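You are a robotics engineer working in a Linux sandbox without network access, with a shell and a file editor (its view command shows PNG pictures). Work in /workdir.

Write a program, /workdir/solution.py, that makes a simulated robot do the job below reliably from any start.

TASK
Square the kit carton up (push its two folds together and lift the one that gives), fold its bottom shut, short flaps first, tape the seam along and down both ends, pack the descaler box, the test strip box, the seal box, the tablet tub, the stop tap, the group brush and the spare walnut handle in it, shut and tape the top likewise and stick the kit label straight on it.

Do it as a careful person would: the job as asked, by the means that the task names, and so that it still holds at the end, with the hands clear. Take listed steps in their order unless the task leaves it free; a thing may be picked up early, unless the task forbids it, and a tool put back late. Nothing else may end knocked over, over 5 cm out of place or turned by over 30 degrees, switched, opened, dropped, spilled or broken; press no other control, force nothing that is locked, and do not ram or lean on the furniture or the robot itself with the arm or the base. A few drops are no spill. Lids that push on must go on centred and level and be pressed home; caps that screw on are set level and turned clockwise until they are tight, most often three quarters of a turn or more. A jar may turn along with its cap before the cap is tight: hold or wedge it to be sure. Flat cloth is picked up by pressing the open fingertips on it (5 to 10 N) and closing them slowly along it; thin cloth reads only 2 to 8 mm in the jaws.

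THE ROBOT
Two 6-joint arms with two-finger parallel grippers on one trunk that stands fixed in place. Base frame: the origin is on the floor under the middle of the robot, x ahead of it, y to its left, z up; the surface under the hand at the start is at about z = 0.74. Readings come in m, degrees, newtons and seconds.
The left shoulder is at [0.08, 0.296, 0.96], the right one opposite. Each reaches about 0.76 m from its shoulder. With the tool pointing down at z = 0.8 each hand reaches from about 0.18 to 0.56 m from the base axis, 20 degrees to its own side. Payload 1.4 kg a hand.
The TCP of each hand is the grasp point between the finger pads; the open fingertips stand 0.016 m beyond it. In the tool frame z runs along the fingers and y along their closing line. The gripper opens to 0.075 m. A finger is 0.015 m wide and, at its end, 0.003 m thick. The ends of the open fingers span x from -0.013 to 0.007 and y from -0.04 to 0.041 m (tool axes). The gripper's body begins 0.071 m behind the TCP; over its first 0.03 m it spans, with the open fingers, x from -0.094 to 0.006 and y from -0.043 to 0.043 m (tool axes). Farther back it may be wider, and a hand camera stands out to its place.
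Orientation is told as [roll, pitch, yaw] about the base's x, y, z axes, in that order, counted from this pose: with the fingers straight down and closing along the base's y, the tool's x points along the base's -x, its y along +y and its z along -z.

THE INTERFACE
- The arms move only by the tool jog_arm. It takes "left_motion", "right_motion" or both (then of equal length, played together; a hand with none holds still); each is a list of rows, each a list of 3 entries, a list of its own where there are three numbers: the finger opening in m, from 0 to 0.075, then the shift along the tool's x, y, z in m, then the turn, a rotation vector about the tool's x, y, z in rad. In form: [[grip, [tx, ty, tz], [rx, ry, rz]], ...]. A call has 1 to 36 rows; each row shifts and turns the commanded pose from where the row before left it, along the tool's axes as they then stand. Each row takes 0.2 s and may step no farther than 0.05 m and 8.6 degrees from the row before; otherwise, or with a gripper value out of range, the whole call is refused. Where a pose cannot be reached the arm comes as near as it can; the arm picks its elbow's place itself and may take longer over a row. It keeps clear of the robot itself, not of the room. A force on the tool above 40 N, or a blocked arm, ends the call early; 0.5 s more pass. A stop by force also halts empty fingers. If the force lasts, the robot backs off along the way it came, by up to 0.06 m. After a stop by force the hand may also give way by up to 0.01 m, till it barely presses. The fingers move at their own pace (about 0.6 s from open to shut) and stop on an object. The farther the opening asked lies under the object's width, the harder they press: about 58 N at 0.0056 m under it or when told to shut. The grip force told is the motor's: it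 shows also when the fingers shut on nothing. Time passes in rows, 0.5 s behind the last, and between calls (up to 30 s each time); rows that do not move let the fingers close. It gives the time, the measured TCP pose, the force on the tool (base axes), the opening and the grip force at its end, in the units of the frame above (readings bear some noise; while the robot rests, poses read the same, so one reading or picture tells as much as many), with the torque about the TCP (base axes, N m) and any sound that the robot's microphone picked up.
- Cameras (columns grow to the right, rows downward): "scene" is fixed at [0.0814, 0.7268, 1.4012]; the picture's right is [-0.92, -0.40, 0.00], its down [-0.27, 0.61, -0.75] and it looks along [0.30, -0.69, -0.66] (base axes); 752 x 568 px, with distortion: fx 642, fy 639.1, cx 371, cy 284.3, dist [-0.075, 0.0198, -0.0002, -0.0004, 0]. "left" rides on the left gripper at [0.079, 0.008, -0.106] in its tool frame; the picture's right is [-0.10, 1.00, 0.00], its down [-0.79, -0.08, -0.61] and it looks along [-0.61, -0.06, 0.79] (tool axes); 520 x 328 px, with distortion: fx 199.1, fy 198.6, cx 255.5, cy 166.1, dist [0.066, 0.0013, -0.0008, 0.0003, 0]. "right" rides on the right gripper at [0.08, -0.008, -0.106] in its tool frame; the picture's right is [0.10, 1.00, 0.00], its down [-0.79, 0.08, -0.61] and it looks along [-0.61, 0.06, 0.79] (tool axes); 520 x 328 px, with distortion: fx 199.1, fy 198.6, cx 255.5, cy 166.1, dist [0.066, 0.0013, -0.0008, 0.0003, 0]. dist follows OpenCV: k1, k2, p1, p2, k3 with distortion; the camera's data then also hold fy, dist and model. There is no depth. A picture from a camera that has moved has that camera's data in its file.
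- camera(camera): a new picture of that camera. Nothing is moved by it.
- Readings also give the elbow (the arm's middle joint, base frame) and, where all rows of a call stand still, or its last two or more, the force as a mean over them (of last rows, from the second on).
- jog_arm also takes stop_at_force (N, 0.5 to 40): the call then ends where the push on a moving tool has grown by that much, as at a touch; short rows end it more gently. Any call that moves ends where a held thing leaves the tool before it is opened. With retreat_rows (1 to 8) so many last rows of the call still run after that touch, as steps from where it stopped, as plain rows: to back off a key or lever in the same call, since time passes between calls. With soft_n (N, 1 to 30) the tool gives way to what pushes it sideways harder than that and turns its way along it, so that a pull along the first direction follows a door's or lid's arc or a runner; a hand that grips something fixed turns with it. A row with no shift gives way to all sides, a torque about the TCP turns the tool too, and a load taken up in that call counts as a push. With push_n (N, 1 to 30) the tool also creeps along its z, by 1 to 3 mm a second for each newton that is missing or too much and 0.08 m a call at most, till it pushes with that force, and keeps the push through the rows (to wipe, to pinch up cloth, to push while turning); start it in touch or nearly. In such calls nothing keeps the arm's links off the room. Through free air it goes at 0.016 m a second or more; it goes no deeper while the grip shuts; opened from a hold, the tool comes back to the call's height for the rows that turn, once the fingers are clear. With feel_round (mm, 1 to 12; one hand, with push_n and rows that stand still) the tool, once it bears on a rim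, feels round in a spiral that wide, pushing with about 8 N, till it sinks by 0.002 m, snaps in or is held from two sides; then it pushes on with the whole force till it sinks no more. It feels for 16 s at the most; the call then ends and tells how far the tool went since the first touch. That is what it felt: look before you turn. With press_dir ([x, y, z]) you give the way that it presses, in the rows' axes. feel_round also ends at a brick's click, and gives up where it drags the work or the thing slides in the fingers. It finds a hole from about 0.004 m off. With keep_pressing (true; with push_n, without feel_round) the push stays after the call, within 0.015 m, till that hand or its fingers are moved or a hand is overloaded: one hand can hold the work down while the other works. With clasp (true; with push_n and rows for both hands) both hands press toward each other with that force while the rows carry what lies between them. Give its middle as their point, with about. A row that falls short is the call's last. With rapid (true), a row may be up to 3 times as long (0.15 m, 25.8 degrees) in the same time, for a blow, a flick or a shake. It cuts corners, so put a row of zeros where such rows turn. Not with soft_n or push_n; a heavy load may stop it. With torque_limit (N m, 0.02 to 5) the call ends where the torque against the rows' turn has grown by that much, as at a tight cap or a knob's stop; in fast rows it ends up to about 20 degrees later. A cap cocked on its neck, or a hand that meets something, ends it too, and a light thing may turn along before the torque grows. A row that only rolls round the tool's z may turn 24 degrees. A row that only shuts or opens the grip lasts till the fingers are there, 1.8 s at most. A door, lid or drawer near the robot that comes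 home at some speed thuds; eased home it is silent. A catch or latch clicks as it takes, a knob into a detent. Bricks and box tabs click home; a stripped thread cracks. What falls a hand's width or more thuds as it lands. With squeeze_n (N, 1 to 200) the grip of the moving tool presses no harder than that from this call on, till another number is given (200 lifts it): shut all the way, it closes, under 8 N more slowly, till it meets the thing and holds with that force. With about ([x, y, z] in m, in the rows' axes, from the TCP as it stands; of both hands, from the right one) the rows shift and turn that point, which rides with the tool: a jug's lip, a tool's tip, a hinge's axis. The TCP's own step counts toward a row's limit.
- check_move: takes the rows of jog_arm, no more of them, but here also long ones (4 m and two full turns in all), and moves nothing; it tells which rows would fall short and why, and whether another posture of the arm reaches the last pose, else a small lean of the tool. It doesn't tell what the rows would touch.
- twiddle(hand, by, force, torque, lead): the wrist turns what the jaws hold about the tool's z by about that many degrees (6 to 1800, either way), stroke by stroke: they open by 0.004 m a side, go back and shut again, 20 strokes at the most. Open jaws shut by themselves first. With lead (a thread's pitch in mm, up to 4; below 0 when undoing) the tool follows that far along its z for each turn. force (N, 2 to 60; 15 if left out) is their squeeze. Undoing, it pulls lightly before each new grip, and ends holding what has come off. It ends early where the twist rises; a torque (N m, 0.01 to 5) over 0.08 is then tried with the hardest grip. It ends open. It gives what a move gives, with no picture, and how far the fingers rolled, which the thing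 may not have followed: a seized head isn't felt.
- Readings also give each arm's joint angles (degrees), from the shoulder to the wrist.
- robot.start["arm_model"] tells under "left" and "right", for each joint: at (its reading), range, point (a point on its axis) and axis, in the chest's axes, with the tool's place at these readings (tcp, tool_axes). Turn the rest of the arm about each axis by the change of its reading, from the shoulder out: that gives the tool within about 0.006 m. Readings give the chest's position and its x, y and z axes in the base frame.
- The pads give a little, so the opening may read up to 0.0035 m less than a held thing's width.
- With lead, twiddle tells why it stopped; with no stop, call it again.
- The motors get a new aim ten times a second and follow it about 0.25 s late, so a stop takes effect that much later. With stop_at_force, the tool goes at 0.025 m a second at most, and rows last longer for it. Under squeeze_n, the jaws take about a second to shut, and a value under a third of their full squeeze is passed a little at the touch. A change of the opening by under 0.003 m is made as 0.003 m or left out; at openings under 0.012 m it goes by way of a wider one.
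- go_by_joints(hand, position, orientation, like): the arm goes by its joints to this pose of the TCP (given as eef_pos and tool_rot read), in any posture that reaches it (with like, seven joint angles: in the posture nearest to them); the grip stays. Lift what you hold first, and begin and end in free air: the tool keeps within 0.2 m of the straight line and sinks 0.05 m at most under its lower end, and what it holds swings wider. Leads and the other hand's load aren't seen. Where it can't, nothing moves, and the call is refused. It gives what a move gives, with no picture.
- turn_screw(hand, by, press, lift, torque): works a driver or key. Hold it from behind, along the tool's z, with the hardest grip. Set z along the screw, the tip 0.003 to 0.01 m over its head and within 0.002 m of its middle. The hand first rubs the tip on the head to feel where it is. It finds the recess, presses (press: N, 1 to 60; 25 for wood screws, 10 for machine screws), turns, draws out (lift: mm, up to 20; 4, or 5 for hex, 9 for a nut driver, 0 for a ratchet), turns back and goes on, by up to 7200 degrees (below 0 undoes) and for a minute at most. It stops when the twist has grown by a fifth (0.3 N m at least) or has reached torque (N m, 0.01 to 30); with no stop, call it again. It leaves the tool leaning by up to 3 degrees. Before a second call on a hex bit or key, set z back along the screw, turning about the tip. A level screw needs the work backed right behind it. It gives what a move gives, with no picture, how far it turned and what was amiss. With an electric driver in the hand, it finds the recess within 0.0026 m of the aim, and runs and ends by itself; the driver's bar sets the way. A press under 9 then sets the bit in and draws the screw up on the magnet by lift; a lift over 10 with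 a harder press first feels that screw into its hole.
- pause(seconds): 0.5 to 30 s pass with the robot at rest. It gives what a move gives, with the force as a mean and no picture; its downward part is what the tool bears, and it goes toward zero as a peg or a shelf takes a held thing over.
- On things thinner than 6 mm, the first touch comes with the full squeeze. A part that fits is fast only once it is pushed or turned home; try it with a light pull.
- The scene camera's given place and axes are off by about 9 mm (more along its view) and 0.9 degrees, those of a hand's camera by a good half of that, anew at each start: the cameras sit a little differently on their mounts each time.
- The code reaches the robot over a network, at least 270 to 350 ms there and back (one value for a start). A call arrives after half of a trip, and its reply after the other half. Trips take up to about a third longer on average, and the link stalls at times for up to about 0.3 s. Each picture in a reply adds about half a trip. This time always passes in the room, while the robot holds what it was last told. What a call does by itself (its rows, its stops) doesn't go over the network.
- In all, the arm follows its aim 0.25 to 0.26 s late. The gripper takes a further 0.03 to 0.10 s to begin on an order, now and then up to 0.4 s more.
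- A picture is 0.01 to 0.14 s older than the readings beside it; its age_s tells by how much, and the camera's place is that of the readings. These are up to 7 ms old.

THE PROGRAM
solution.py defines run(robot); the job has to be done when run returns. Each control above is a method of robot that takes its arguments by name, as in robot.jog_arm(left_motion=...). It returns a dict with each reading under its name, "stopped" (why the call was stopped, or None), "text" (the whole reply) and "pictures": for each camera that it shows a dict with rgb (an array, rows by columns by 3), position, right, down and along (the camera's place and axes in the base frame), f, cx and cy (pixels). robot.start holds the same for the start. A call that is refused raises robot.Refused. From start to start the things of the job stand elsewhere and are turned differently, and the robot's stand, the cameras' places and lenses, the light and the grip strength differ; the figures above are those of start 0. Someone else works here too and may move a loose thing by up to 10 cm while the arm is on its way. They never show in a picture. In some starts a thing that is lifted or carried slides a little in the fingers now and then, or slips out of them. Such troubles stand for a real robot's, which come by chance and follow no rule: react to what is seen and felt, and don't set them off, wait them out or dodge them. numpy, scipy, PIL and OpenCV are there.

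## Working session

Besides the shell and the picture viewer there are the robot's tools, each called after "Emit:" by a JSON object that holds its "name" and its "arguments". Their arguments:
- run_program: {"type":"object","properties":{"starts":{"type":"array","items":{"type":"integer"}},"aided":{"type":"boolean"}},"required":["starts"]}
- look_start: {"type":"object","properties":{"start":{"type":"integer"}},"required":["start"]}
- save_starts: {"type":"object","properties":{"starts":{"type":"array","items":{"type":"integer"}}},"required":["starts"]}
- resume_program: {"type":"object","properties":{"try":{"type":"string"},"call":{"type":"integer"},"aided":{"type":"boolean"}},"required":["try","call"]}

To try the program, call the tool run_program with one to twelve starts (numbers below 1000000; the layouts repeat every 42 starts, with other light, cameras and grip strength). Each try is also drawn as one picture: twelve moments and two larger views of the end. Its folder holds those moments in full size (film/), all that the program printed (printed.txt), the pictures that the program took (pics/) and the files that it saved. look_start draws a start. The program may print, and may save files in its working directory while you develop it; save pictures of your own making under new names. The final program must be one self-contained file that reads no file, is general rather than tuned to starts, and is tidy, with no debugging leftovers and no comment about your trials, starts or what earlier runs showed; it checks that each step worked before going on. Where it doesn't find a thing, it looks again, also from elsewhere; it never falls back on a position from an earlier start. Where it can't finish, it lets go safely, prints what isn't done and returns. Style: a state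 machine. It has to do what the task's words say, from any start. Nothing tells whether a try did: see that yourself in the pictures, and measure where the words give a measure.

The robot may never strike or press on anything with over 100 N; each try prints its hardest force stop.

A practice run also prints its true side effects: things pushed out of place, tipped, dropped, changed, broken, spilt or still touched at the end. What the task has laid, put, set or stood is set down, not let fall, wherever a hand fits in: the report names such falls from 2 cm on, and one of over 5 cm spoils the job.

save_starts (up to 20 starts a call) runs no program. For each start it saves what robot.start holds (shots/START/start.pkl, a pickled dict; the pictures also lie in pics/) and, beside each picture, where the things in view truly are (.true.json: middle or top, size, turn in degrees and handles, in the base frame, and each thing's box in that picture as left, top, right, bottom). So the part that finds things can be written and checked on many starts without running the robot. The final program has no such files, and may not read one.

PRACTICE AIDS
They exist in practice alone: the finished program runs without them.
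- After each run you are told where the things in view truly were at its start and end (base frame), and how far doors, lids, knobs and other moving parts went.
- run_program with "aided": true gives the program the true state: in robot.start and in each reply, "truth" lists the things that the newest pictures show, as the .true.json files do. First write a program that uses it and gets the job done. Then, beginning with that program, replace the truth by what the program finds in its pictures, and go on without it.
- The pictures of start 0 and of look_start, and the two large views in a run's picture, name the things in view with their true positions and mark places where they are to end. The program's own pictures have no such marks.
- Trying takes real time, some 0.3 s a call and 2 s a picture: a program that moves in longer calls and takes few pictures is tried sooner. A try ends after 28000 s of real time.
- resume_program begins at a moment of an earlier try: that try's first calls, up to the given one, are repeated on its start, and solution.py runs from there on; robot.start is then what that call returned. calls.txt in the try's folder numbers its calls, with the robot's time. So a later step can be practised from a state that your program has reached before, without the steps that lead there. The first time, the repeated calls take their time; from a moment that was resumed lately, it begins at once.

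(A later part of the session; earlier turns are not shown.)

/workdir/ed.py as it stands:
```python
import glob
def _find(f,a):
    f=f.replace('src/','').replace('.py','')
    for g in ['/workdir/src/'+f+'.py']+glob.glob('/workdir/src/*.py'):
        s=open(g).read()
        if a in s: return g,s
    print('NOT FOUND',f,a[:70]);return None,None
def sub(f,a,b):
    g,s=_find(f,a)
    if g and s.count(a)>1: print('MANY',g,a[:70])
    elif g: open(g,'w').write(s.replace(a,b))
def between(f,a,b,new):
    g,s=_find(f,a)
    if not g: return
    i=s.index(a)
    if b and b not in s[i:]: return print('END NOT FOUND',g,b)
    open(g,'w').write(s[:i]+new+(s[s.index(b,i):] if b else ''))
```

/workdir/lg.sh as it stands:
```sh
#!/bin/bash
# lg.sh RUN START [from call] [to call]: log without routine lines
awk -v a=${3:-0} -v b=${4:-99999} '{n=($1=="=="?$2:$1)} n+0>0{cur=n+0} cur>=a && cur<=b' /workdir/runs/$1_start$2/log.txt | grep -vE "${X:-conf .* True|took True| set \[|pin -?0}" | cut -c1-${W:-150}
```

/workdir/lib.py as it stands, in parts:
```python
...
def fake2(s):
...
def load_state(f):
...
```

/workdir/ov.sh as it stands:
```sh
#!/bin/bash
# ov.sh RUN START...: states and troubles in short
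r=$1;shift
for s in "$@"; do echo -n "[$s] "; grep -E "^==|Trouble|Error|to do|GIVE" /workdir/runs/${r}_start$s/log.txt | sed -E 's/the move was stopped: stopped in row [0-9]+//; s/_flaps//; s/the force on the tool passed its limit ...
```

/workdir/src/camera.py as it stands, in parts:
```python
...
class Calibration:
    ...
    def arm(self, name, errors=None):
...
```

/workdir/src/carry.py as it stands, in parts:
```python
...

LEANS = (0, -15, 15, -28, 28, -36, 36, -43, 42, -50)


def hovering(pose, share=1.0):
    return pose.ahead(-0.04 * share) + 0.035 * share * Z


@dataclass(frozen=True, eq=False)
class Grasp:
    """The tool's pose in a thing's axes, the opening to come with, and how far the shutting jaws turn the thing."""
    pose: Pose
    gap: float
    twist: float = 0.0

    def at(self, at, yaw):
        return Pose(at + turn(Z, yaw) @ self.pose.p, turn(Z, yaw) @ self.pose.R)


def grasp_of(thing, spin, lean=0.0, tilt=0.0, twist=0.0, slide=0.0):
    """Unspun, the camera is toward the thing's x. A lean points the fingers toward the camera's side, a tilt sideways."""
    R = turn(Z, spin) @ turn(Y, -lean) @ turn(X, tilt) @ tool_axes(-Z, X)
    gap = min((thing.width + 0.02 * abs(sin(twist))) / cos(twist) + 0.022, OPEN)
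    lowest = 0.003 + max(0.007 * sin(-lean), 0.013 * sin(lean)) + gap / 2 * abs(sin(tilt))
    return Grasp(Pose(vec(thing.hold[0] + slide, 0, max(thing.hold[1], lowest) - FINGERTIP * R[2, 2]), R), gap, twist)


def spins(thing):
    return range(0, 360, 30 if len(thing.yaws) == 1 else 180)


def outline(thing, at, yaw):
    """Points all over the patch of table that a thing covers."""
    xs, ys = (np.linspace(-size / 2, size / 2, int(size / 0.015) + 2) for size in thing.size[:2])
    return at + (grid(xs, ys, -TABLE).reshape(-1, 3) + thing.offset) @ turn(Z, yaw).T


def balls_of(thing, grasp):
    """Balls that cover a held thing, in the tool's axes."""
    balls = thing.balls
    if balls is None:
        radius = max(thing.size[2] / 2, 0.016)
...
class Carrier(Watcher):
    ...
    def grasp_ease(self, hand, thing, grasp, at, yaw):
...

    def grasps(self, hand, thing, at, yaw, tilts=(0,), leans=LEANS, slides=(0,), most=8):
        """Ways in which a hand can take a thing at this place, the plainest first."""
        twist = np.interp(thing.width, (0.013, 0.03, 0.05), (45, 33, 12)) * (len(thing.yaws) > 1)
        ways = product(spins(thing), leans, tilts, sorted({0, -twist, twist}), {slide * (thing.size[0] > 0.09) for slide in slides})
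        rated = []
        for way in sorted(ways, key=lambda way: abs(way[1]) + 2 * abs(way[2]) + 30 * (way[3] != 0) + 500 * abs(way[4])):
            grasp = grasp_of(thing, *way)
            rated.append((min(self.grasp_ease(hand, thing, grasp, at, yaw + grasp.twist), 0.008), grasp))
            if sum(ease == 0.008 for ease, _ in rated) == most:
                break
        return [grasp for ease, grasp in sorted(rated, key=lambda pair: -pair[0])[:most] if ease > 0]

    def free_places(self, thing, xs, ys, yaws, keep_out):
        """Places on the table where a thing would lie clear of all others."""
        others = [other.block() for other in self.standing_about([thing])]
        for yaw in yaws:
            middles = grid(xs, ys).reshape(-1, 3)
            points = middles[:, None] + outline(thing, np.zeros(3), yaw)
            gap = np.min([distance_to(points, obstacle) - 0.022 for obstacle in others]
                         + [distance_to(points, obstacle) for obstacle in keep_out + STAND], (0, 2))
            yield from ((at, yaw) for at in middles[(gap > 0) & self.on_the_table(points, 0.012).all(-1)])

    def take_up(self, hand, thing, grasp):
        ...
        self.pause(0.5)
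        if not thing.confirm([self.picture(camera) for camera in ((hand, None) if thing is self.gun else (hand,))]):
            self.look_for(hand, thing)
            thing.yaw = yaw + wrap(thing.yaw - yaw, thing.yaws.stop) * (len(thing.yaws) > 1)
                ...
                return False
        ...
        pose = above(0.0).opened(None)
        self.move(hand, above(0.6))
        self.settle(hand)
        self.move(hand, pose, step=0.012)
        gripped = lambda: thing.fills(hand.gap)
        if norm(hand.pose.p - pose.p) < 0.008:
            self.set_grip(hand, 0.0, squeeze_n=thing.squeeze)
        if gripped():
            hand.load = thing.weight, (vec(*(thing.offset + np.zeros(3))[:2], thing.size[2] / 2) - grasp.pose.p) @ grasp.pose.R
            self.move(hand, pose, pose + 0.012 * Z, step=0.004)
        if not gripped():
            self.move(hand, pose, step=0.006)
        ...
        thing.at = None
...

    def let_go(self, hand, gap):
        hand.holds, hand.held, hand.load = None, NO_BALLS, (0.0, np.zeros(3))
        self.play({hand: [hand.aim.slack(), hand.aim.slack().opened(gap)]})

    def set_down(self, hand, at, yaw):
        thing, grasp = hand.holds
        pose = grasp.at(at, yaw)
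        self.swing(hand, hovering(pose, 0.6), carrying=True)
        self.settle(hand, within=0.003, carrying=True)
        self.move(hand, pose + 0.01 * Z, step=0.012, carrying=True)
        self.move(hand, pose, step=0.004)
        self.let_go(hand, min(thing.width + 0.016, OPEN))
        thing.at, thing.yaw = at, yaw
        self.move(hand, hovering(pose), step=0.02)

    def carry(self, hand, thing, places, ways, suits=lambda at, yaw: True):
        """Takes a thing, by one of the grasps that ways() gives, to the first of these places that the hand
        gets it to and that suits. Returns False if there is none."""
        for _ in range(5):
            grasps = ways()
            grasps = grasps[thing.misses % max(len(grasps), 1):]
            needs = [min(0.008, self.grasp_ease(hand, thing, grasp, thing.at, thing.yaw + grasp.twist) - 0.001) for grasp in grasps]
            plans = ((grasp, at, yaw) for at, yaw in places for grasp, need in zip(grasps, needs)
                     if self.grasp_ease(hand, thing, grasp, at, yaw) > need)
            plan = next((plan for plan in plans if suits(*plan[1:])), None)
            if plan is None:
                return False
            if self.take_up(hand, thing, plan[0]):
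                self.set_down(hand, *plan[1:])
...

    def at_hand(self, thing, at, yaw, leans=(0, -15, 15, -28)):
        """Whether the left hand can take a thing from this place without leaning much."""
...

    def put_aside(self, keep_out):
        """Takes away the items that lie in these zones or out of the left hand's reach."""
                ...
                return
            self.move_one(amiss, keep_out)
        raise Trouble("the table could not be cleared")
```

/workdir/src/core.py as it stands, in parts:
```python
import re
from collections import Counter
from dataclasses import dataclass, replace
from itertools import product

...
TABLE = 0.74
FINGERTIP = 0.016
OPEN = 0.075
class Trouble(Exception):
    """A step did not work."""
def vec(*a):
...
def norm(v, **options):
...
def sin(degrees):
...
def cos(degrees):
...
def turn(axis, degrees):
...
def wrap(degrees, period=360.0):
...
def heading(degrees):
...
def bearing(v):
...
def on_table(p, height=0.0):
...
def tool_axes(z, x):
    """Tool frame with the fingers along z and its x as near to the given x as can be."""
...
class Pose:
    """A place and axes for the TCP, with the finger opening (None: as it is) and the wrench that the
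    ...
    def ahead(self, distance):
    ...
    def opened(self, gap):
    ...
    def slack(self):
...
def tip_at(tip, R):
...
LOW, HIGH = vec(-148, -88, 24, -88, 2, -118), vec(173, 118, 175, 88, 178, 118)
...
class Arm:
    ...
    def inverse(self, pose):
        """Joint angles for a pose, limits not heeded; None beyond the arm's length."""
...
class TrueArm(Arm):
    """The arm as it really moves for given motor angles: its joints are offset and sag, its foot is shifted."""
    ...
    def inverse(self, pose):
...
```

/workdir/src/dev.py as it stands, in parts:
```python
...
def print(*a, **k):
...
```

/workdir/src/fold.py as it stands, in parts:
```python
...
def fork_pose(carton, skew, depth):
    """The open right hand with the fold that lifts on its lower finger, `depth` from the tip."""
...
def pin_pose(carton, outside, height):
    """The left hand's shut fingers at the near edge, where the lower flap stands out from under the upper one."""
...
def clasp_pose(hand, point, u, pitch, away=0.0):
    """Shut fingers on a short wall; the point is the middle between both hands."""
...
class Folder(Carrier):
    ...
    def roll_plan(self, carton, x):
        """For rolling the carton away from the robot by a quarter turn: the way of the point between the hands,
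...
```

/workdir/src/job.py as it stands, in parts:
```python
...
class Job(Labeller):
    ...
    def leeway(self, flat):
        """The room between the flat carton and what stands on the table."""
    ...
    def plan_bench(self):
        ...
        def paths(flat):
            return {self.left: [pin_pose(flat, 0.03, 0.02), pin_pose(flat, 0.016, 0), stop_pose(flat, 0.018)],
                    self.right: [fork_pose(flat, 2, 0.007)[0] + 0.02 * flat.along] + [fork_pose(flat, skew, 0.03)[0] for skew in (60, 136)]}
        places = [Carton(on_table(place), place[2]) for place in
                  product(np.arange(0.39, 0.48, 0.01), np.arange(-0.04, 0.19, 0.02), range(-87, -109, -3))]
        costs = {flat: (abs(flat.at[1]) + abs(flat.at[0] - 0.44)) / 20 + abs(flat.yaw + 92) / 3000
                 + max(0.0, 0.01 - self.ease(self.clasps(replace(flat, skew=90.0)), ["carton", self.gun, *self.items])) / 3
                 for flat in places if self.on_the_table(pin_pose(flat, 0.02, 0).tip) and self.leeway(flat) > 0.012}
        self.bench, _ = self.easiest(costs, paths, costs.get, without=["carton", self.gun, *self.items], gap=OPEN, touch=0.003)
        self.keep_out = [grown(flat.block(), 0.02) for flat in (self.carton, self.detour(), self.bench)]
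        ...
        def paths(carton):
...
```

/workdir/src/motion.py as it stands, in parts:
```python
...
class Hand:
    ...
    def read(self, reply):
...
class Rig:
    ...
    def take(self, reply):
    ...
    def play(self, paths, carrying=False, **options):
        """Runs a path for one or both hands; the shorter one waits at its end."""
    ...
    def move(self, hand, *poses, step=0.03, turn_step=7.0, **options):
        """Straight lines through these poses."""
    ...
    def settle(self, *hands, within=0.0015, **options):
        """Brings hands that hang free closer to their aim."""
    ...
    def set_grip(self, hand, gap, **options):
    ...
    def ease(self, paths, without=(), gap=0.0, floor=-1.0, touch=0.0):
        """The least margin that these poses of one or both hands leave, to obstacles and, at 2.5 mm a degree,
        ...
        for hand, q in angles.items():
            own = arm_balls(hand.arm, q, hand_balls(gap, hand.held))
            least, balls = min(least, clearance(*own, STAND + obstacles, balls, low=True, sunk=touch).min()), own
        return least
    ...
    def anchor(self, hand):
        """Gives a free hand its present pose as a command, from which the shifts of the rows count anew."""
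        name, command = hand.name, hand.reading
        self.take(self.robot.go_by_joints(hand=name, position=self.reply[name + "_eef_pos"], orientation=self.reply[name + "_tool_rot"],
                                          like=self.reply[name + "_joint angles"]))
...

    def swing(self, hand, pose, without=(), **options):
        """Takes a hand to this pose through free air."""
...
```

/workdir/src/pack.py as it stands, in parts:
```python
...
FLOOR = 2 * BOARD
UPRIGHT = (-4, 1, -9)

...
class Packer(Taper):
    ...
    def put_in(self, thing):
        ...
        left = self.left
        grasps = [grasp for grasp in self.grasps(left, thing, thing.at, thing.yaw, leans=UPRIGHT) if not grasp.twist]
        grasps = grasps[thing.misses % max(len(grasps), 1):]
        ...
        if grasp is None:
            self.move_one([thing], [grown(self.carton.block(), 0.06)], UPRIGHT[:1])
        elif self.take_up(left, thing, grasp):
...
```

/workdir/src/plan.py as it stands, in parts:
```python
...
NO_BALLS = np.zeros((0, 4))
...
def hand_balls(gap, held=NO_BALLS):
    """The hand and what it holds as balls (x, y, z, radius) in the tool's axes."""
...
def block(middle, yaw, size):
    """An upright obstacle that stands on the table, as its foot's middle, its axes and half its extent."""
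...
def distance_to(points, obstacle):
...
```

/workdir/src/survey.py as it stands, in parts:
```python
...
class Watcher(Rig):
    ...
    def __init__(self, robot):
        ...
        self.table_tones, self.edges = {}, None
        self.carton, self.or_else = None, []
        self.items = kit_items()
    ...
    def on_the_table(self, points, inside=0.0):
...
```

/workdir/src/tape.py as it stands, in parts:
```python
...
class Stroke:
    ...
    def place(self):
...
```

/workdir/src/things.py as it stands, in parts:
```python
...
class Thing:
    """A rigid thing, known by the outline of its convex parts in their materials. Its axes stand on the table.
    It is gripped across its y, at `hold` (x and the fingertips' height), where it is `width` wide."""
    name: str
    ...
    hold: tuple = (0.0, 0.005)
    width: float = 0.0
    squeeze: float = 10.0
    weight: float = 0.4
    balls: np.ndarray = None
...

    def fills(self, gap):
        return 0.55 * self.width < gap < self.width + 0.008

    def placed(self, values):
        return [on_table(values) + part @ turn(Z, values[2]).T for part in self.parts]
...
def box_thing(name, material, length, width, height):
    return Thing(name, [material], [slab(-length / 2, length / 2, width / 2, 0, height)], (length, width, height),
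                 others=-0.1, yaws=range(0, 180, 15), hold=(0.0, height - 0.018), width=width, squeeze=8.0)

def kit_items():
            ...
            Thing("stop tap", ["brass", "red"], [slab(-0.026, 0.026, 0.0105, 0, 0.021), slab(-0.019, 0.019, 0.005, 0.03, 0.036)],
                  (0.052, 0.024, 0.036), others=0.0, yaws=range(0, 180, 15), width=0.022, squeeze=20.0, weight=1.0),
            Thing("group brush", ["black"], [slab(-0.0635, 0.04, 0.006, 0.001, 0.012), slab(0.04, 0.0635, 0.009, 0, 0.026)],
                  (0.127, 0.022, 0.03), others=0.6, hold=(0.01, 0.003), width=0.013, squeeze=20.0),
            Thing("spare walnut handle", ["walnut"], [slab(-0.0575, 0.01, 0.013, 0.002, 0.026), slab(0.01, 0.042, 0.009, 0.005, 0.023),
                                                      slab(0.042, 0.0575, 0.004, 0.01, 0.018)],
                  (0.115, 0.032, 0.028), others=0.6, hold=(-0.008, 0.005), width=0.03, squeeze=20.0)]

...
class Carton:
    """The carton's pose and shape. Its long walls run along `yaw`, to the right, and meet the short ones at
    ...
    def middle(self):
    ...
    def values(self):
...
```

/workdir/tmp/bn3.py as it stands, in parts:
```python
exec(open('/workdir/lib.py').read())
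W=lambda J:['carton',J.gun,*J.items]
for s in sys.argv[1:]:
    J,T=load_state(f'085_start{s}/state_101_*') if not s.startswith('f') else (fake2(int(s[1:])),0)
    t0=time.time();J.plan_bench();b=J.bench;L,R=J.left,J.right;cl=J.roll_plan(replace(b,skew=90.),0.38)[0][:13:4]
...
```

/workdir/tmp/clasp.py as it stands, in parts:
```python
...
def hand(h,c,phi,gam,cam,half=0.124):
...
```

```bash
cd /workdir && cat > tmp/bn4.py <<'E'
exec(open('/workdir/lib.py').read())
W=lambda J:['carton',J.gun,*J.items]
for s in sys.argv[1:]:
    J,T=load_state(f'085_start{s}/state_101_*');L,R=J.left,J.right;out=[]
    print(s,'label',J.label.at[:2],round(J.label.yaw),'leaflet',J.leaflet.at[:2],'edge',J.edges[0][0])
    for p in product(np.arange(0.39, 0.5, 0.01), np.arange(-0.04, 0.25, 0.02), range(-81, -109, -3)):
        b=Carton(on_table(p),p[2])
        if J.leeway(b)<0.01 or not J.on_the_table(pin_pose(b,.02,0).tip): continue
        e=lambda h,P,gap=0:1000*J.ease({h:P},W(J),gap=gap,floor=-0.01)
        pin=e(L,[pin_pose(b,.03,.02),pin_pose(b,.016,.001)])
        if pin<-5: continue
        fork=e(R,[fork_pose(b,2,.007)[0]+.02*b.along,fork_pose(b,60,.03)[0],fork_pose(b,136,.034)[0]],OPEN)
        cl=J.roll_plan(replace(b,skew=90.),0.38)[0][:13:4]
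        out.append((p,pin,fork,e(L,[clasp_pose(L,*a) for a in cl]),e(R,[clasp_pose(R,*a) for a in cl]),1000*J.leeway(b)))
    for o in sorted(out,key=lambda o:-min(o[1:5]))[:7]: print('  ',np.round(o[0],2),np.round(o[1:]))
E
python3 tmp/bn4.py 8 12 16
```

```text
8 label [ 0.542 -0.249] -91 leaflet [0.724 0.056] edge 0.13499999999999995
   [  0.44   0.12 -87.  ] [ 8.  2. 19.  7. 22.]
   [  0.46   0.12 -90.  ] [22.  0. 19.  0. 18.]
   [  0.44   0.14 -87.  ] [ 8.  3. 19.  0. 35.]
   [  0.43   0.12 -87.  ] [-1. 12. 19.  6. 22.]
   [  0.45   0.12 -90.  ] [17. 10. 19. -1. 18.]
   [  0.43   0.14 -87.  ] [-1. 13. 18. -1. 42.]
   [  0.43   0.18 -81.  ] [-1.  4. 15.  3. 18.]
12 label [ 0.593 -0.196] -76 leaflet [0.792 0.2  ] edge 0.17999999999999994
   [  0.45   0.16 -84.  ] [15. 18. 19. 19. 13.]
   [  0.45   0.18 -84.  ] [15. 13. 15. 16. 32.]
   [  0.45   0.2  -84.  ] [15. 13. 11. 10. 52.]
   [  0.47   0.18 -87.  ] [22. 11. 12. 10. 23.]
   [  0.46   0.18 -87.  ] [22. 21. 13.  9. 25.]
   [  0.44   0.16 -87.  ] [ 8. 22. 14. 13. 11.]
   [  0.45   0.18 -87.  ] [16. 22. 12.  8. 28.]
16 label [ 0.527 -0.234] -91 leaflet [0.738 0.065] edge 0.14999999999999997
   [  0.45   0.2  -81.  ] [15.  9. 15.  9. 25.]
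   [  0.44   0.2  -81.  ] [ 8. 10. 13.  8. 34.]
   [  0.46   0.2  -84.  ] [22.  2. 12.  2. 27.]
   [  0.46   0.2  -81.  ] [22.  2. 16. 10. 16.]
   [  0.44   0.14 -90.  ] [10.  5. 16.  2. 24.]
   [  0.45   0.2  -84.  ] [15.  8. 12.  1. 36.]
   [  0.43   0.14 -90.  ] [ 1. 15. 15.  1. 24.]
```

```bash
cd /workdir && python3 - <<'E'
from ed import *
sub('job','np.arange(-0.04, 0.19, 0.02), range(-87, -109, -3))]','np.arange(-0.04, 0.21, 0.02), range(-81, -106, -3))]')
sub('job','["carton", self.gun, *self.items])) / 3','["carton", self.gun, *self.items]))')
sub('job','(abs(flat.at[1]) + abs(flat.at[0] - 0.44)) / 20','(abs(flat.at[1]) + abs(flat.at[0] - 0.44)) / 15')
E
python3 tmp/bn3.py 4 5 8 10 12 16 45 2>&1 | cut -c1-200; cat tmp/r3.py
```

```text
4 [  0.44   0.   -93.  ] pin  11  11 stop  14  40 fork  22  40 clasp  19  26  30  32  19  40  38  38 gap 57 3.1s
5 [  0.43   0.   -93.  ] pin   4   2 stop  14  40 fork  22  40 clasp  19  35  38  40  19  40  40  40 gap 13 5.2s
8 [  0.43   0.12 -84.  ] pin   2  -1 stop  14  40 fork  -6  40 clasp  17  24  30  32  19  16  28  35 gap 25 2.2s
10 [  0.43   0.   -96.  ] pin   5   5 stop  14  40 fork  22  40 clasp  19  27  32  34  13  40  34  33 gap 15 4.4s
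12 [  0.41   0.   -96.  ] pin -15 -12 stop  14  40 fork  22  40 clasp  19  30  35  37  19  35  30  30 gap 14 2.8s
16 [  0.43   0.14 -87.  ] pin   2  -1 stop  14  40 fork  -3  40 clasp  19  31  36  37  18   9  19  32 gap 27 2.3s
45 [  0.42   0.   -96.  ] pin  -5  -4 stop  14  40 fork  22  40 clasp  19  33  37  39  19  40  34  33 gap 17 5.6s
exec(open('lib.py').read())
def tu(s,h,t,g): s.log+=f' {h.name[0]}{t.name.split()[-2 if "box" in t.name else -1][:3]}'+('*' if g.twist else '')+('/' if abs(g.pose.R[2,1])>.1 else '');h.holds=(t,g);t.at=None;return True
def sd(s,h,at,yaw): t=h.holds[0];t.at,t.yaw=at,yaw
Job.take_up=tu;Job.set_down=sd;Job.make_way=lambda *a:0;M=[]
for s in range(20):
    J=fake2(s);J.log='';t0=time.time()
    try: J.plan_bench();J.clear()
    except Trouble as e: J.log+=' !! '+str(e)
    print(s,J.bench and J.bench.values[:3],J.log,f'{time.time()-t0:.0f}s',flush=True);im=draw(J,getattr(J,'keep_out',()));cv2.putText(im,str(s),(5,20),0,.6,(0,0,0),2);M.append(im)
save('a',np.vstack([np.hstack(M[i:i+4]) for i in range(0,20,4)]))
```

```bash
cd /workdir && python3 - <<'E'
from ed import *
sub('motion','hand_balls(gap, hand.held))\n            least, balls','hand_balls(paths[hand][0].grip or gap, hand.held))\n            least, balls')
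sub('job','self.right: [fork_pose(flat, 2, 0.007)[0] + 0.02 * flat.along] + [fork_pose(flat, skew, 0.03)[0] for skew in (60, 136)]}',
 'self.right: [fork_pose(flat, 2, 0.007)[0].opened(OPEN) + 0.02 * flat.along] + [fork_pose(flat, skew, 0.03)[0] for skew in (60, 136)]}')
sub('job',', gap=OPEN, touch=0.003)',')')
E
python3 tmp/bn3.py 4 5 8 10 12 16 45 2>&1 | cut -c1-200
```

```text
4 [  0.45   0.   -93.  ] pin  18  21 stop  14  40 fork  22  40 clasp  19  26  30  32  19  40  38  38 gap 47 2.3s
5 [  0.44   0.   -96.  ] pin  13  14 stop  14  40 fork  22  40 clasp  19  33  38  40  19  40  40  40 gap 14 4.3s
8 [  0.45   0.12 -90.  ] pin  17  19 stop  14  40 fork  10  40 clasp  19  26  31  33   9  -1  10  35 gap 18 2.1s
10 [  0.44  -0.02 -99.  ] pin  15  17 stop  14  40 fork  22  40 clasp  19  27  32  34  11  40  34  33 gap 14 4.4s
12 [  0.45   0.16 -84.  ] pin  15  17 stop  14  40 fork  18  40 clasp  19  32  36  37  19  22  31  29 gap 13 2.7s
16 [  0.45   0.2  -81.  ] pin  15  17 stop  14  40 fork   9  26 clasp  15  34  37  37  19   9  16  32 gap 25 2.2s
45 [   0.44    0.   -102.  ] pin  17  20 stop  14  40 fork  22  40 clasp  19  30  37  39  10  29  38  33 gap 24 5.3s
```

```bash
cd /workdir && python3 - <<'E'
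from ed import *
sub('job','for skew in (60, 136)]}','for skew in (60, 125)]}')
E
cat > tmp/far.py <<'E'
exec(open('/workdir/lib.py').read())
for s in range(20):
    J=fake2(s)
    for t in J.items:
        if t.at is None: print(s,t.name,'unknown');continue
        d=[norm((t.at-h.arm.base)[:2]) for h in (J.left,J.right)]
        if min(d)>0.56:
            h=(J.left,J.right)[int(np.argmin(d))]
            print(s,t.name[-12:].ljust(12),t.at[:2],'d %.3f'%min(d),h.name[0],'rel yaw %.0f'%wrap(t.yaw-bearing(t.at-h.arm.base),180),'leaflet gap %.3f'%distance_to(t.at,J.leaflet.block()))
E
python3 tmp/far.py; W=1500 ./ov.sh 085 13 48 11; W=135 ./lg.sh 085 13 101 330 | grep -v '^!!' | head -60
```

```text
1 descaler box [0.672 0.218] d 0.617 l rel yaw 64 leaflet gap 0.058
1 alnut handle [ 0.643 -0.068] d 0.627 r rel yaw 0 leaflet gap 0.084
2 group brush  [0.625 0.282] d 0.565 l rel yaw -29 leaflet gap 0.104
2 alnut handle [0.651 0.053] d 0.641 l rel yaw -80 leaflet gap 0.091
3 group brush  [ 0.582 -0.017] d 0.594 r rel yaw -62 leaflet gap 0.073
4 tablet tub   [0.626 0.319] d 0.566 l rel yaw -87 leaflet gap 0.146
4 stop tap     [ 0.694 -0.059] d 0.678 r rel yaw 68 leaflet gap 0.075
4 alnut handle [0.69  0.117] d 0.656 l rel yaw 4 leaflet gap 0.079
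5 alnut handle [ 0.657 -0.133] d 0.620 r rel yaw -60 leaflet gap 0.040
6 descaler box [0.628 0.293] d 0.568 l rel yaw -18 leaflet gap 0.145
6 group brush  [0.683 0.19 ] d 0.633 l rel yaw -2 leaflet gap 0.094
6 alnut handle [ 0.71  -0.046] d 0.698 r rel yaw -38 leaflet gap 0.069
7 alnut handle [0.625 0.064] d 0.612 l rel yaw -4 leaflet gap 0.103
9 group brush  [ 0.618 -0.066] d 0.605 r rel yaw 65 leaflet gap 0.134
9 alnut handle [0.57  0.066] d 0.561 l rel yaw -4 leaflet gap 0.178
11 alnut handle [0.666 0.128] d 0.630 l rel yaw 72 leaflet gap 0.109
12 alnut handle [0.606 0.096] d 0.583 l rel yaw -70 leaflet gap 0.078
13 seal box     [0.706 0.136] d 0.666 l rel yaw 86 leaflet gap 0.073
13 stop tap     [0.625 0.201] d 0.574 l rel yaw 85 leaflet gap 0.146
13 group brush  [0.651 0.389] d 0.598 l rel yaw -13 leaflet gap 0.171
13 alnut handle [0.69  0.025] d 0.687 l rel yaw -11 leaflet gap 0.087
14 descaler box [0.626 0.173] d 0.580 l rel yaw 79 leaflet gap 0.099
14 group brush  [0.644 0.07 ] d 0.628 l rel yaw 31 leaflet gap 0.083
14 alnut handle [ 0.637 -0.099] d 0.611 r rel yaw -37 leaflet gap 0.089
15 group brush  [0.678 0.025] d 0.676 l rel yaw -43 leaflet gap 0.087
15 alnut handle [ 0.606 -0.094] d 0.584 r rel yaw 63 leaflet gap 0.152
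17 group brush  [ 0.587 -0.029] d 0.593 r rel yaw 21 leaflet gap 0.094
18 alnut handle [0.62  0.068] d 0.606 l rel yaw -15 leaflet gap 0.096
19 alnut handle [0.682 0.063] d 0.666 l rel yaw -85 leaflet gap 0.054
[13]  101:clear <no way to move the seal box> 233:recover 241:clear <no way to move the seal box> 241:recover 249:clear <no way to move the seal box> 249:recover 257:clear <no way to move the seal box> 257:recover 265:clear <no way to move the seal box> 265:recover 273:clear <no way to move the seal box> 273:recover <GIVE UP> 281:give_up 283:return_gunx2 303:withdraw <to do ['square the carton', 'fold and tape the b>
[48]  101:clear <(right hand): the arm was blocked> 191:recover 200:clear <the spare walnut handle could not be picked up> 272:recover 280:clear <the spare walnut handle could not be picked up> 352:recover 360:clear <the spare walnut handle could not be picked up> 433:recover 441:clear <(right hand): the arm was blocked> 485:recover 493:clear <(right hand): the arm was blocked> 505:recover <GIVE UP> 513:give_up 515:return_gunx2 537:withdraw <to do ['square the carton', 'fold and tape the b>
[11]  101:clear <the spare walnut handle could not be picked up> 267:recover 275:clear 344:place_flat 350:loosen 376:square 390:place_flat 396:stand_up 406:place_flat 412:fold_short 439:crease_short 458:bend_long 493:press_long 522:take_gun 532:tape_seam 597:lay_gun 607:check_tape 619:take_gun 630:tape_seam 697:lay_gun 704:check_tape 716:take_gun 728:tape_seam 797:lay_gun 805:check_tape 817:take_gun 828:tape_seam <the roller has slipped off the top> 869:recover 888:check_tape 902:turn_overx6 <(left hand):  40 N > 1012:recover 1022:turn_overx3 <GIVE UP> 1085:give_up 1087:return_gunx2 1114:withdraw <to do ['pack the items', 'fold and tape the top'>
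== 101 154s clear
138 conf tablet tub False q0.00 v0.0 74,60,0
142 spot tablet tub True q0.86 v1.6 -2,0,0
142 took False l z[ 0.  0. -1.] tw0 gap73
217 spot seal box True q0.78 v2.0 -5,-2,-1
217 took False l z[ 0.2 -0.5 -0.9] tw-12 gap75
233 spot seal box True q0.82 v2.0 -4,-1,-2
233 took False l z[ 0.6 -0.5 -0.6] tw-12 gap75
Trouble in clear: no way to move the seal box
== 233 400s recover
241 SEE q0.91 n3 418 35 y-62 s1 f0/0 err [-4 -1 -1] max 4 y-62 t0 th=2 
== 241 412s clear
Trouble in clear: no way to move the seal box
== 241 412s recover
249 SEE q0.91 n3 419 34 y-62 s1 f0/0 err [-3 -2 -1] max 4 y-62 t0 th=2 
== 249 420s clear
Trouble in clear: no way to move the seal box
== 249 420s recover
257 SEE q0.91 n3 419 35 y-62 s1 f0/0 err [-2 -1 -2] max 4 y-62 t0 th=2 
== 257 428s clear
Trouble in clear: no way to move the seal box
== 257 428s recover
265 SEE q0.91 n3 418 36 y-62 s1 f0/0 err [-3  0 -2] max 4 y-62 t0 th=2 
== 265 435s clear
Trouble in clear: no way to move the seal box
== 265 435s recover
273 SEE q0.91 n3 418 35 y-62 s1 f0/0 err [-3 -1 -2] max 4 y-62 t0 th=2 
== 273 443s clear
Trouble in clear: no way to move the seal box
== 273 443s recover
281 SEE q0.91 n3 419 36 y-62 s1 f0/0 err [-3  0 -1] max 3 y-62 t0 th=2 
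GIVE UP
== 281 451s give_up
== 283 455s return_gun
303 spot tape gun True q0.64 v1.9 -2,1,1
== 303 484s return_gun
== 303 484s withdraw
to do ['square the carton', 'fold and tape the bottom', 'pack the items', 'fold and tape the top', 'stick the label straight on']
```

```bash
cd /workdir && cat > tmp/far2.py <<'E'
exec(open('/workdir/lib.py').read())
A=TrueArm('left')
for name,xdir in (('cam out',X),('cam in',-X),('cam side',Y)):
    for el in (24,32,45):
        row=[]
        for lean in (0,15,28,36,43,50,60,70):
            R=tool_axes(sin(lean)*X-cos(lean)*Z,xdir)
            best=0
            for d in np.arange(0.45,0.8,0.003):
                q=A.inverse(tip_at(vec(0.06+d,0.3,TABLE+0.015),R))
                if q is not None and q[2]>=el and (q>LOW).all() and (q<HIGH).all(): best=d
            row.append(best)
        print(name,el,np.round(row,3))
E
python3 tmp/far2.py; W=135 ./lg.sh 085 48 101 280 | grep -v '^!!' | head -40;  W=135 ./lg.sh 085 11 101 344 | grep -v '^!!' | head -50
```

```text
cam out 24 [0 0 0 0 0 0 0 0]
cam out 32 [0 0 0 0 0 0 0 0]
cam out 45 [0 0 0 0 0 0 0 0]
cam in 24 [0.486 0.555 0.612 0.648 0.675 0.702 0.732 0.753]
cam in 32 [0.483 0.549 0.609 0.642 0.672 0.696 0.726 0.747]
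cam in 45 [0.468 0.537 0.594 0.63  0.657 0.684 0.714 0.735]
cam side 24 [0.528 0.594 0.651 0.681 0.705 0.726 0.747 0.759]
cam side 32 [0.525 0.591 0.645 0.678 0.702 0.72  0.744 0.753]
cam side 45 [0.51  0.579 0.633 0.663 0.687 0.708 0.729 0.741]
== 101 148s clear
117 178s let go | r [ 0.404 -0.588  0.77 ] off[ 3 -1  6] 1d g22  y-90 t0 th=2 
Trouble in clear: the move was stopped: stopped in row 1 (right hand): the arm was blocked; the commanded pose is now the measured one
== 191 312s recover
200 SEE q0.92 n3 462 29 y-91 s1 f0/0 err [-1  4 -2] max 5 y-91 t0 th=2 
== 200 326s clear
215 spot nut handle True q0.42 v1.9 -14,4,2
215 took False r z[ 0.8  0.2 -0.6] tw33 gap75
230 spot nut handle True q0.46 v2.0 0,4,3
230 took False r z[-0.8  0.2 -0.6] tw33 gap75
243 spot nut handle True q0.48 v1.9 2,3,3
243 took False r z[ 0.8  0.2 -0.6] tw0 gap75
258 spot nut handle True q0.48 v1.9 1,4,4
258 took False r z[ 0.8  0.2 -0.6] tw0 gap75
272 spot nut handle True q0.47 v2.0 1,4,5
272 took False r z[ 0.8  0.2 -0.6] tw0 gap75
Trouble in clear: the spare walnut handle could not be picked up
== 272 423s recover
280 SEE q0.92 n3 460 29 y-90 s1 f0/0 err [-3  4 -2] max 6 y-91 t0 th=2 
== 280 433s clear
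== 101 154s clear
210 spot nut handle True q0.53 v2.0 -1,3,0
210 took False l z[-0.6  0.2 -0.8] tw-33 gap75
226 spot nut handle True q0.54 v1.9 1,2,-1
226 took False l z[-0.6  0.2 -0.8] tw-33 gap75
239 spot nut handle True q0.58 v1.9 0,3,-1
239 took False l z[-0.7  0.  -0.7] tw-33 gap75
254 spot nut handle True q0.58 v1.9 2,3,-1
254 took False l z[-0.7  0.  -0.7] tw-33 gap75
267 spot nut handle True q0.58 v1.9 2,3,-1
267 took False l z[-0.8 -0.2 -0.6] tw-33 gap75
Trouble in clear: the spare walnut handle could not be picked up
== 267 430s recover
275 SEE q0.94 n3 435 7 y-87 s1 f0/0 err [-1  0 -2] max 3 y-87 t0 th=2 
== 275 441s clear
290 spot nut handle True q0.58 v1.9 1,3,-0
290 took False l z[-0.8  0.  -0.6] tw-33 gap75
306 spot nut handle True q0.54 v2.0 27,-8,3
306 took False l z[-0.8  0.  -0.6] tw-33 gap75
342 546s let go | l [0.519 0.561 0.769] off[4 1 5] 1d g49  y-87 t0 th=2 
== 344 549s place_flat
```

```bash
cd /workdir && python3 - <<'E'
from ed import *
sub('core','from collections import Counter\n','from collections import Counter\nfrom contextlib import suppress\n')
sub('core','from itertools import product','from itertools import islice, product')
between('motion','        name, command = hand.name, hand.reading\n','    def swing(','''        name, command, hand.unsure = hand.name, hand.reading, False
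        with suppress(self.robot.Refused):
            self.take(self.robot.go_by_joints(hand=name, position=self.reply[name + "_eef_pos"], orientation=self.reply[name + "_tool_rot"],
                                              like=self.reply[name + "_joint angles"]))
            hand.command = command

''')
# things
sub('things','''    It is gripped across its y, at `hold` (x and the fingertips' height), where it is `width` wide."""''',
 '''    It is gripped across its y, at `hold` (x and the fingertips' height), where it is `width` wide;
    the line of the jaws may slope by up to `tilt`."""''')
sub('things','''    width: float = 0.0
    squeeze''','''    width: float = 0.0
    tilt: float = 0.0
    squeeze''')
sub('things','''    def fills(self, gap):
        return 0.55 * self.width < gap < self.width + 0.008

''','')
sub('things','width=width, squeeze=8.0)','width=width, tilt=bearing((width, height - 0.006)), squeeze=8.0)')
sub('things','width=0.022, squeeze=20.0, weight=1.0)','width=0.022, tilt=18.0, squeeze=20.0, weight=1.0)')
sub('things','width=0.013, squeeze=20.0)','width=0.013, tilt=28.0, squeeze=20.0)')
sub('things','width=0.03, squeeze=20.0)','width=0.03, tilt=43.0, squeeze=20.0)')
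# carry
between('carry','LEANS = (','def outline(','''LEANS = (0, -15, 15, -28, 28, -36, 36, -43, 42, -50)
TILTS = (0, -10, 10, -18, 18, -28, 28, -36, 36, -43, 43)


def hovering(pose, share=1.0):
    return pose.ahead(-0.04 * share) + 0.035 * share * Z


@dataclass(frozen=True, eq=False)
class Grasp:
    """The tool's pose in a thing's axes, the thing's width there, the opening to come with, and how far
    the shutting jaws turn the thing."""
    pose: Pose
    width: float
    gap: float
    twist: float = 0.0

    def at(self, at, yaw):
        return Pose(at + turn(Z, yaw) @ self.pose.p, turn(Z, yaw) @ self.pose.R)

    def filled(self, gap):
        return 0.45 * self.width < gap < 1.1 * self.width + 0.008


def grasp_of(thing, spin, lean=0.0, tilt=0.0, twist=0, slide=0.0):
    """Unspun, the camera is toward the thing's x. A lean points the fingers toward the camera's side.
    A tilt points them sideways; the lower finger then slides over the table as the jaws shut."""
    R = turn(Z, spin) @ turn(Y, -lean) @ turn(X, tilt) @ tool_axes(-Z, X)
    width = thing.size[0] if spin % 180 == 90 else thing.width
    twist = twist * np.interp(width, (0.013, 0.03, 0.05, 0.06), (45, 33, 12, 0))
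    lowest = max(0.007 * sin(-lean), 0.013 * sin(lean)) + (width / 2 * abs(sin(tilt)) if tilt else 0.003)
    height = (lowest if tilt else max(thing.hold[1], lowest)) - FINGERTIP * R[2, 2]
    closing = heading(spin + 90)
    aside = (height - min(thing.size[2], width) / 2) * (R[:, 2] @ closing) / R[2, 2]
    gap = min((width + 0.02 * abs(sin(twist))) / cos(twist) + 0.022, OPEN)
    return Grasp(Pose(vec(thing.hold[0] + slide, 0, height) + aside * closing, R), width, gap, twist)


def square_grasps(thing, leans):
    spins = range(0, 360, 30 if len(thing.yaws) == 1 else 180)
    return (grasp_of(thing, spin, lean) for lean in leans for spin in spins)


def all_grasps(thing, tilts):
    """The plainest first. Short things can also be taken by their ends, and long ones off their middle."""
    round_, short, long = len(thing.yaws) == 1, thing.size[0] < 0.062, thing.size[0] > 0.09
    ways = product(range(0, 360, 30 if round_ else 90 if short else 180), LEANS, [tilt for tilt in tilts if abs(tilt) <= thing.tilt],
                   (0,) if round_ else (0, -1, 1), (0.0, -0.03, 0.03) if long else (0.0,))
    rated = [(abs(lean) + 1.5 * abs(tilt) + 30 * abs(twist) + 400 * abs(slide) + 12 * (spin % 180 == 90), (spin, lean, tilt, twist, slide))
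             for spin, lean, tilt, twist, slide in ways if not twist or abs(lean) + 2 * abs(tilt) <= 28]
    return (grasp_of(thing, *way) for _, way in sorted(rated))


''')
between('carry','    def grasps(self','    def free_places(','''    def usable(self, hand, thing, grasps, least):
        """The first of these grasps that leave a hand this margin. An arm that is nearly stretched is unsteady."""
        def fits(grasp):
            q = hand.arm.inverse(grasp.at(thing.at, thing.yaw + grasp.twist))
            return q is not None and (q[2] - 30) / 3000 > least and self.grasp_ease(hand, thing, grasp, thing.at, thing.yaw + grasp.twist) > least
        return list(islice(filter(fits, grasps), 8))

''')
sub('carry','''        self.move(hand, above(0.6))
        self.settle(hand)
        self.move(hand, pose, step=0.012)
        gripped = lambda: thing.fills(hand.gap)
        if norm(hand.pose.p - pose.p) < 0.008:
            self.set_grip(hand, 0.0, squeeze_n=thing.squeeze)
        if gripped():''','''        for share in (0.6, 0.3) if hand.q[2] < 80 else (0.6,):
            self.move(hand, above(share))
            self.settle(hand)
        self.move(hand, pose, step=0.012)
        if norm(hand.pose.p - pose.p) < 0.008 + 0.012 * abs(pose.R[2, 1]):
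            self.set_grip(hand, 0.0, squeeze_n=thing.squeeze)
        if grasp.filled(hand.gap):''')
sub('carry','        if not gripped():','        if not grasp.filled(hand.gap):')
between('carry','    def let_go(','    def carry(','''    def let_go(self, hand, gap):
        """Opens the fingers, no lower than the thing has let the hand come."""
        hand.holds, hand.held, hand.load = None, NO_BALLS, (0.0, np.zeros(3))
        rest = hand.aim.slack() + max(0.0, (hand.pose.p - hand.aim.p)[2] - 0.004) * Z
        self.play({hand: [rest, rest.opened(gap)]})

    def set_down(self, hand, at, yaw):
        thing, grasp = hand.holds
        pose = grasp.at(at, yaw)
        self.swing(hand, hovering(pose, 0.6), carrying=True)
        self.settle(hand, within=0.003, carrying=True)
        self.move(hand, pose + 0.01 * Z, step=0.012, carrying=True)
        self.move(hand, pose, step=0.004)
        thing.at, thing.yaw = at, yaw
        self.let_go(hand, min(grasp.width + 0.016, OPEN))
        self.move(hand, hovering(pose), step=0.02)

    def note_loss(self, hand):
        """What has slipped out of a hand lies about under it, unless it has fallen into the open carton."""
        (thing, grasp), pose = hand.holds, hand.pose
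        hand.holds, hand.held, hand.load = None, NO_BALLS, (0.0, np.zeros(3))
        R = pose.R @ grasp.pose.R.T
        at = on_table(pose.p - R @ grasp.pose.p)
        if not (self.carton.shut and distance_to(at + 0.04 * Z, self.carton.block()) < -0.01 and thing in self.items):
            thing.at, thing.yaw = at, bearing(R[:, 0])
            self.astray.append((hand, thing))

''')
between('carry','    def at_hand(','    def put_aside(','''    def at_hand(self, thing, at, yaw, leans):
        """Whether the left hand can take a thing from this place with one of these leans."""
        return any(self.grasp_ease(self.left, thing, grasp, at, yaw) > 0.012 for grasp in square_grasps(thing, leans))

    def move_one(self, things, keep_out, leans):
        """Takes one of these items to a place on the left, outside of these zones, where it is at hand with these
        leans, or failing that with any. The right hand passes on what the left one cannot take."""
        xs, ys, yaws = np.arange(0.2, 0.72, 0.015), np.arange(-0.1, 0.58, 0.015), range(-180, 180, 30)
        shoulder, things = self.left.arm.base, sorted(things, key=lambda thing: -thing.at[1])
        tiers = (((0,), 0.007, leans), ((0,), 0.003, leans), ((0,), 0.003, LEANS), (TILTS, 0.007, LEANS), (TILTS, 0.003, LEANS), (TILTS, 0.0, LEANS))
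        for (tilts, least, handy), thing, hand in product(tiers, things, self.hands.values()):
            ways = lambda: self.usable(hand, thing, all_grasps(thing, tilts), least)
            if not ways():
                continue
            places = list(self.free_places(thing, xs, ys, yaws, keep_out if hand is self.left else [self.carton.block()]))
            if hand is self.left:
                places.sort(key=lambda place: max(norm((place[0] - shoulder)[:2]), 0.42) - 0.5 * place[0][1] + 0.3 * place[0][0])
            else:
                places = sorted((place for place in places if place[0][1] > thing.at[1] + 0.04),
                                key=lambda place: norm(place[0] - vec(0.4, 0.1, TABLE)))[:600]
            if self.carry(hand, thing, places, ways, lambda at, yaw: self.at_hand(thing, at, yaw, handy)):
                return
        raise Trouble("no way to move the " + things[0].name)

''')
sub('carry','self.move_one(amiss, keep_out)','self.move_one(amiss, keep_out, LEANS[:4])')
sub('pack','[grasp for grasp in self.grasps(left, thing, thing.at, thing.yaw, leans=UPRIGHT) if not grasp.twist]','self.usable(left, thing, square_grasps(thing, UPRIGHT), 0.003)')
sub('pack','UPRIGHT = (-4, 1, -9)','UPRIGHT = (1, -4, -9)')
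sub('pack','0.06)], UPRIGHT[:1])','0.06)], UPRIGHT[1:2])')
sub('survey','self.carton, self.or_else = None, []','self.carton, self.or_else, self.astray = None, [], []')
E
grep -n "fills\|spins(\|Grasp(" src/*.py
```

```text
src/carry.py:38:    return Grasp(Pose(vec(thing.hold[0] + slide, 0, height) + aside * closing, R), width, gap, twist)
src/job.py:111:        grasps = [Grasp(grasp.pose + 0.011 * (grasp.pose.R[0, 2] < 0) * Z, 0.06) for grasp in grasps]
src/job.py:314:            if hand.holds and hand.holds[0] is not self.label and not hand.holds[0].fills(hand.gap):
```

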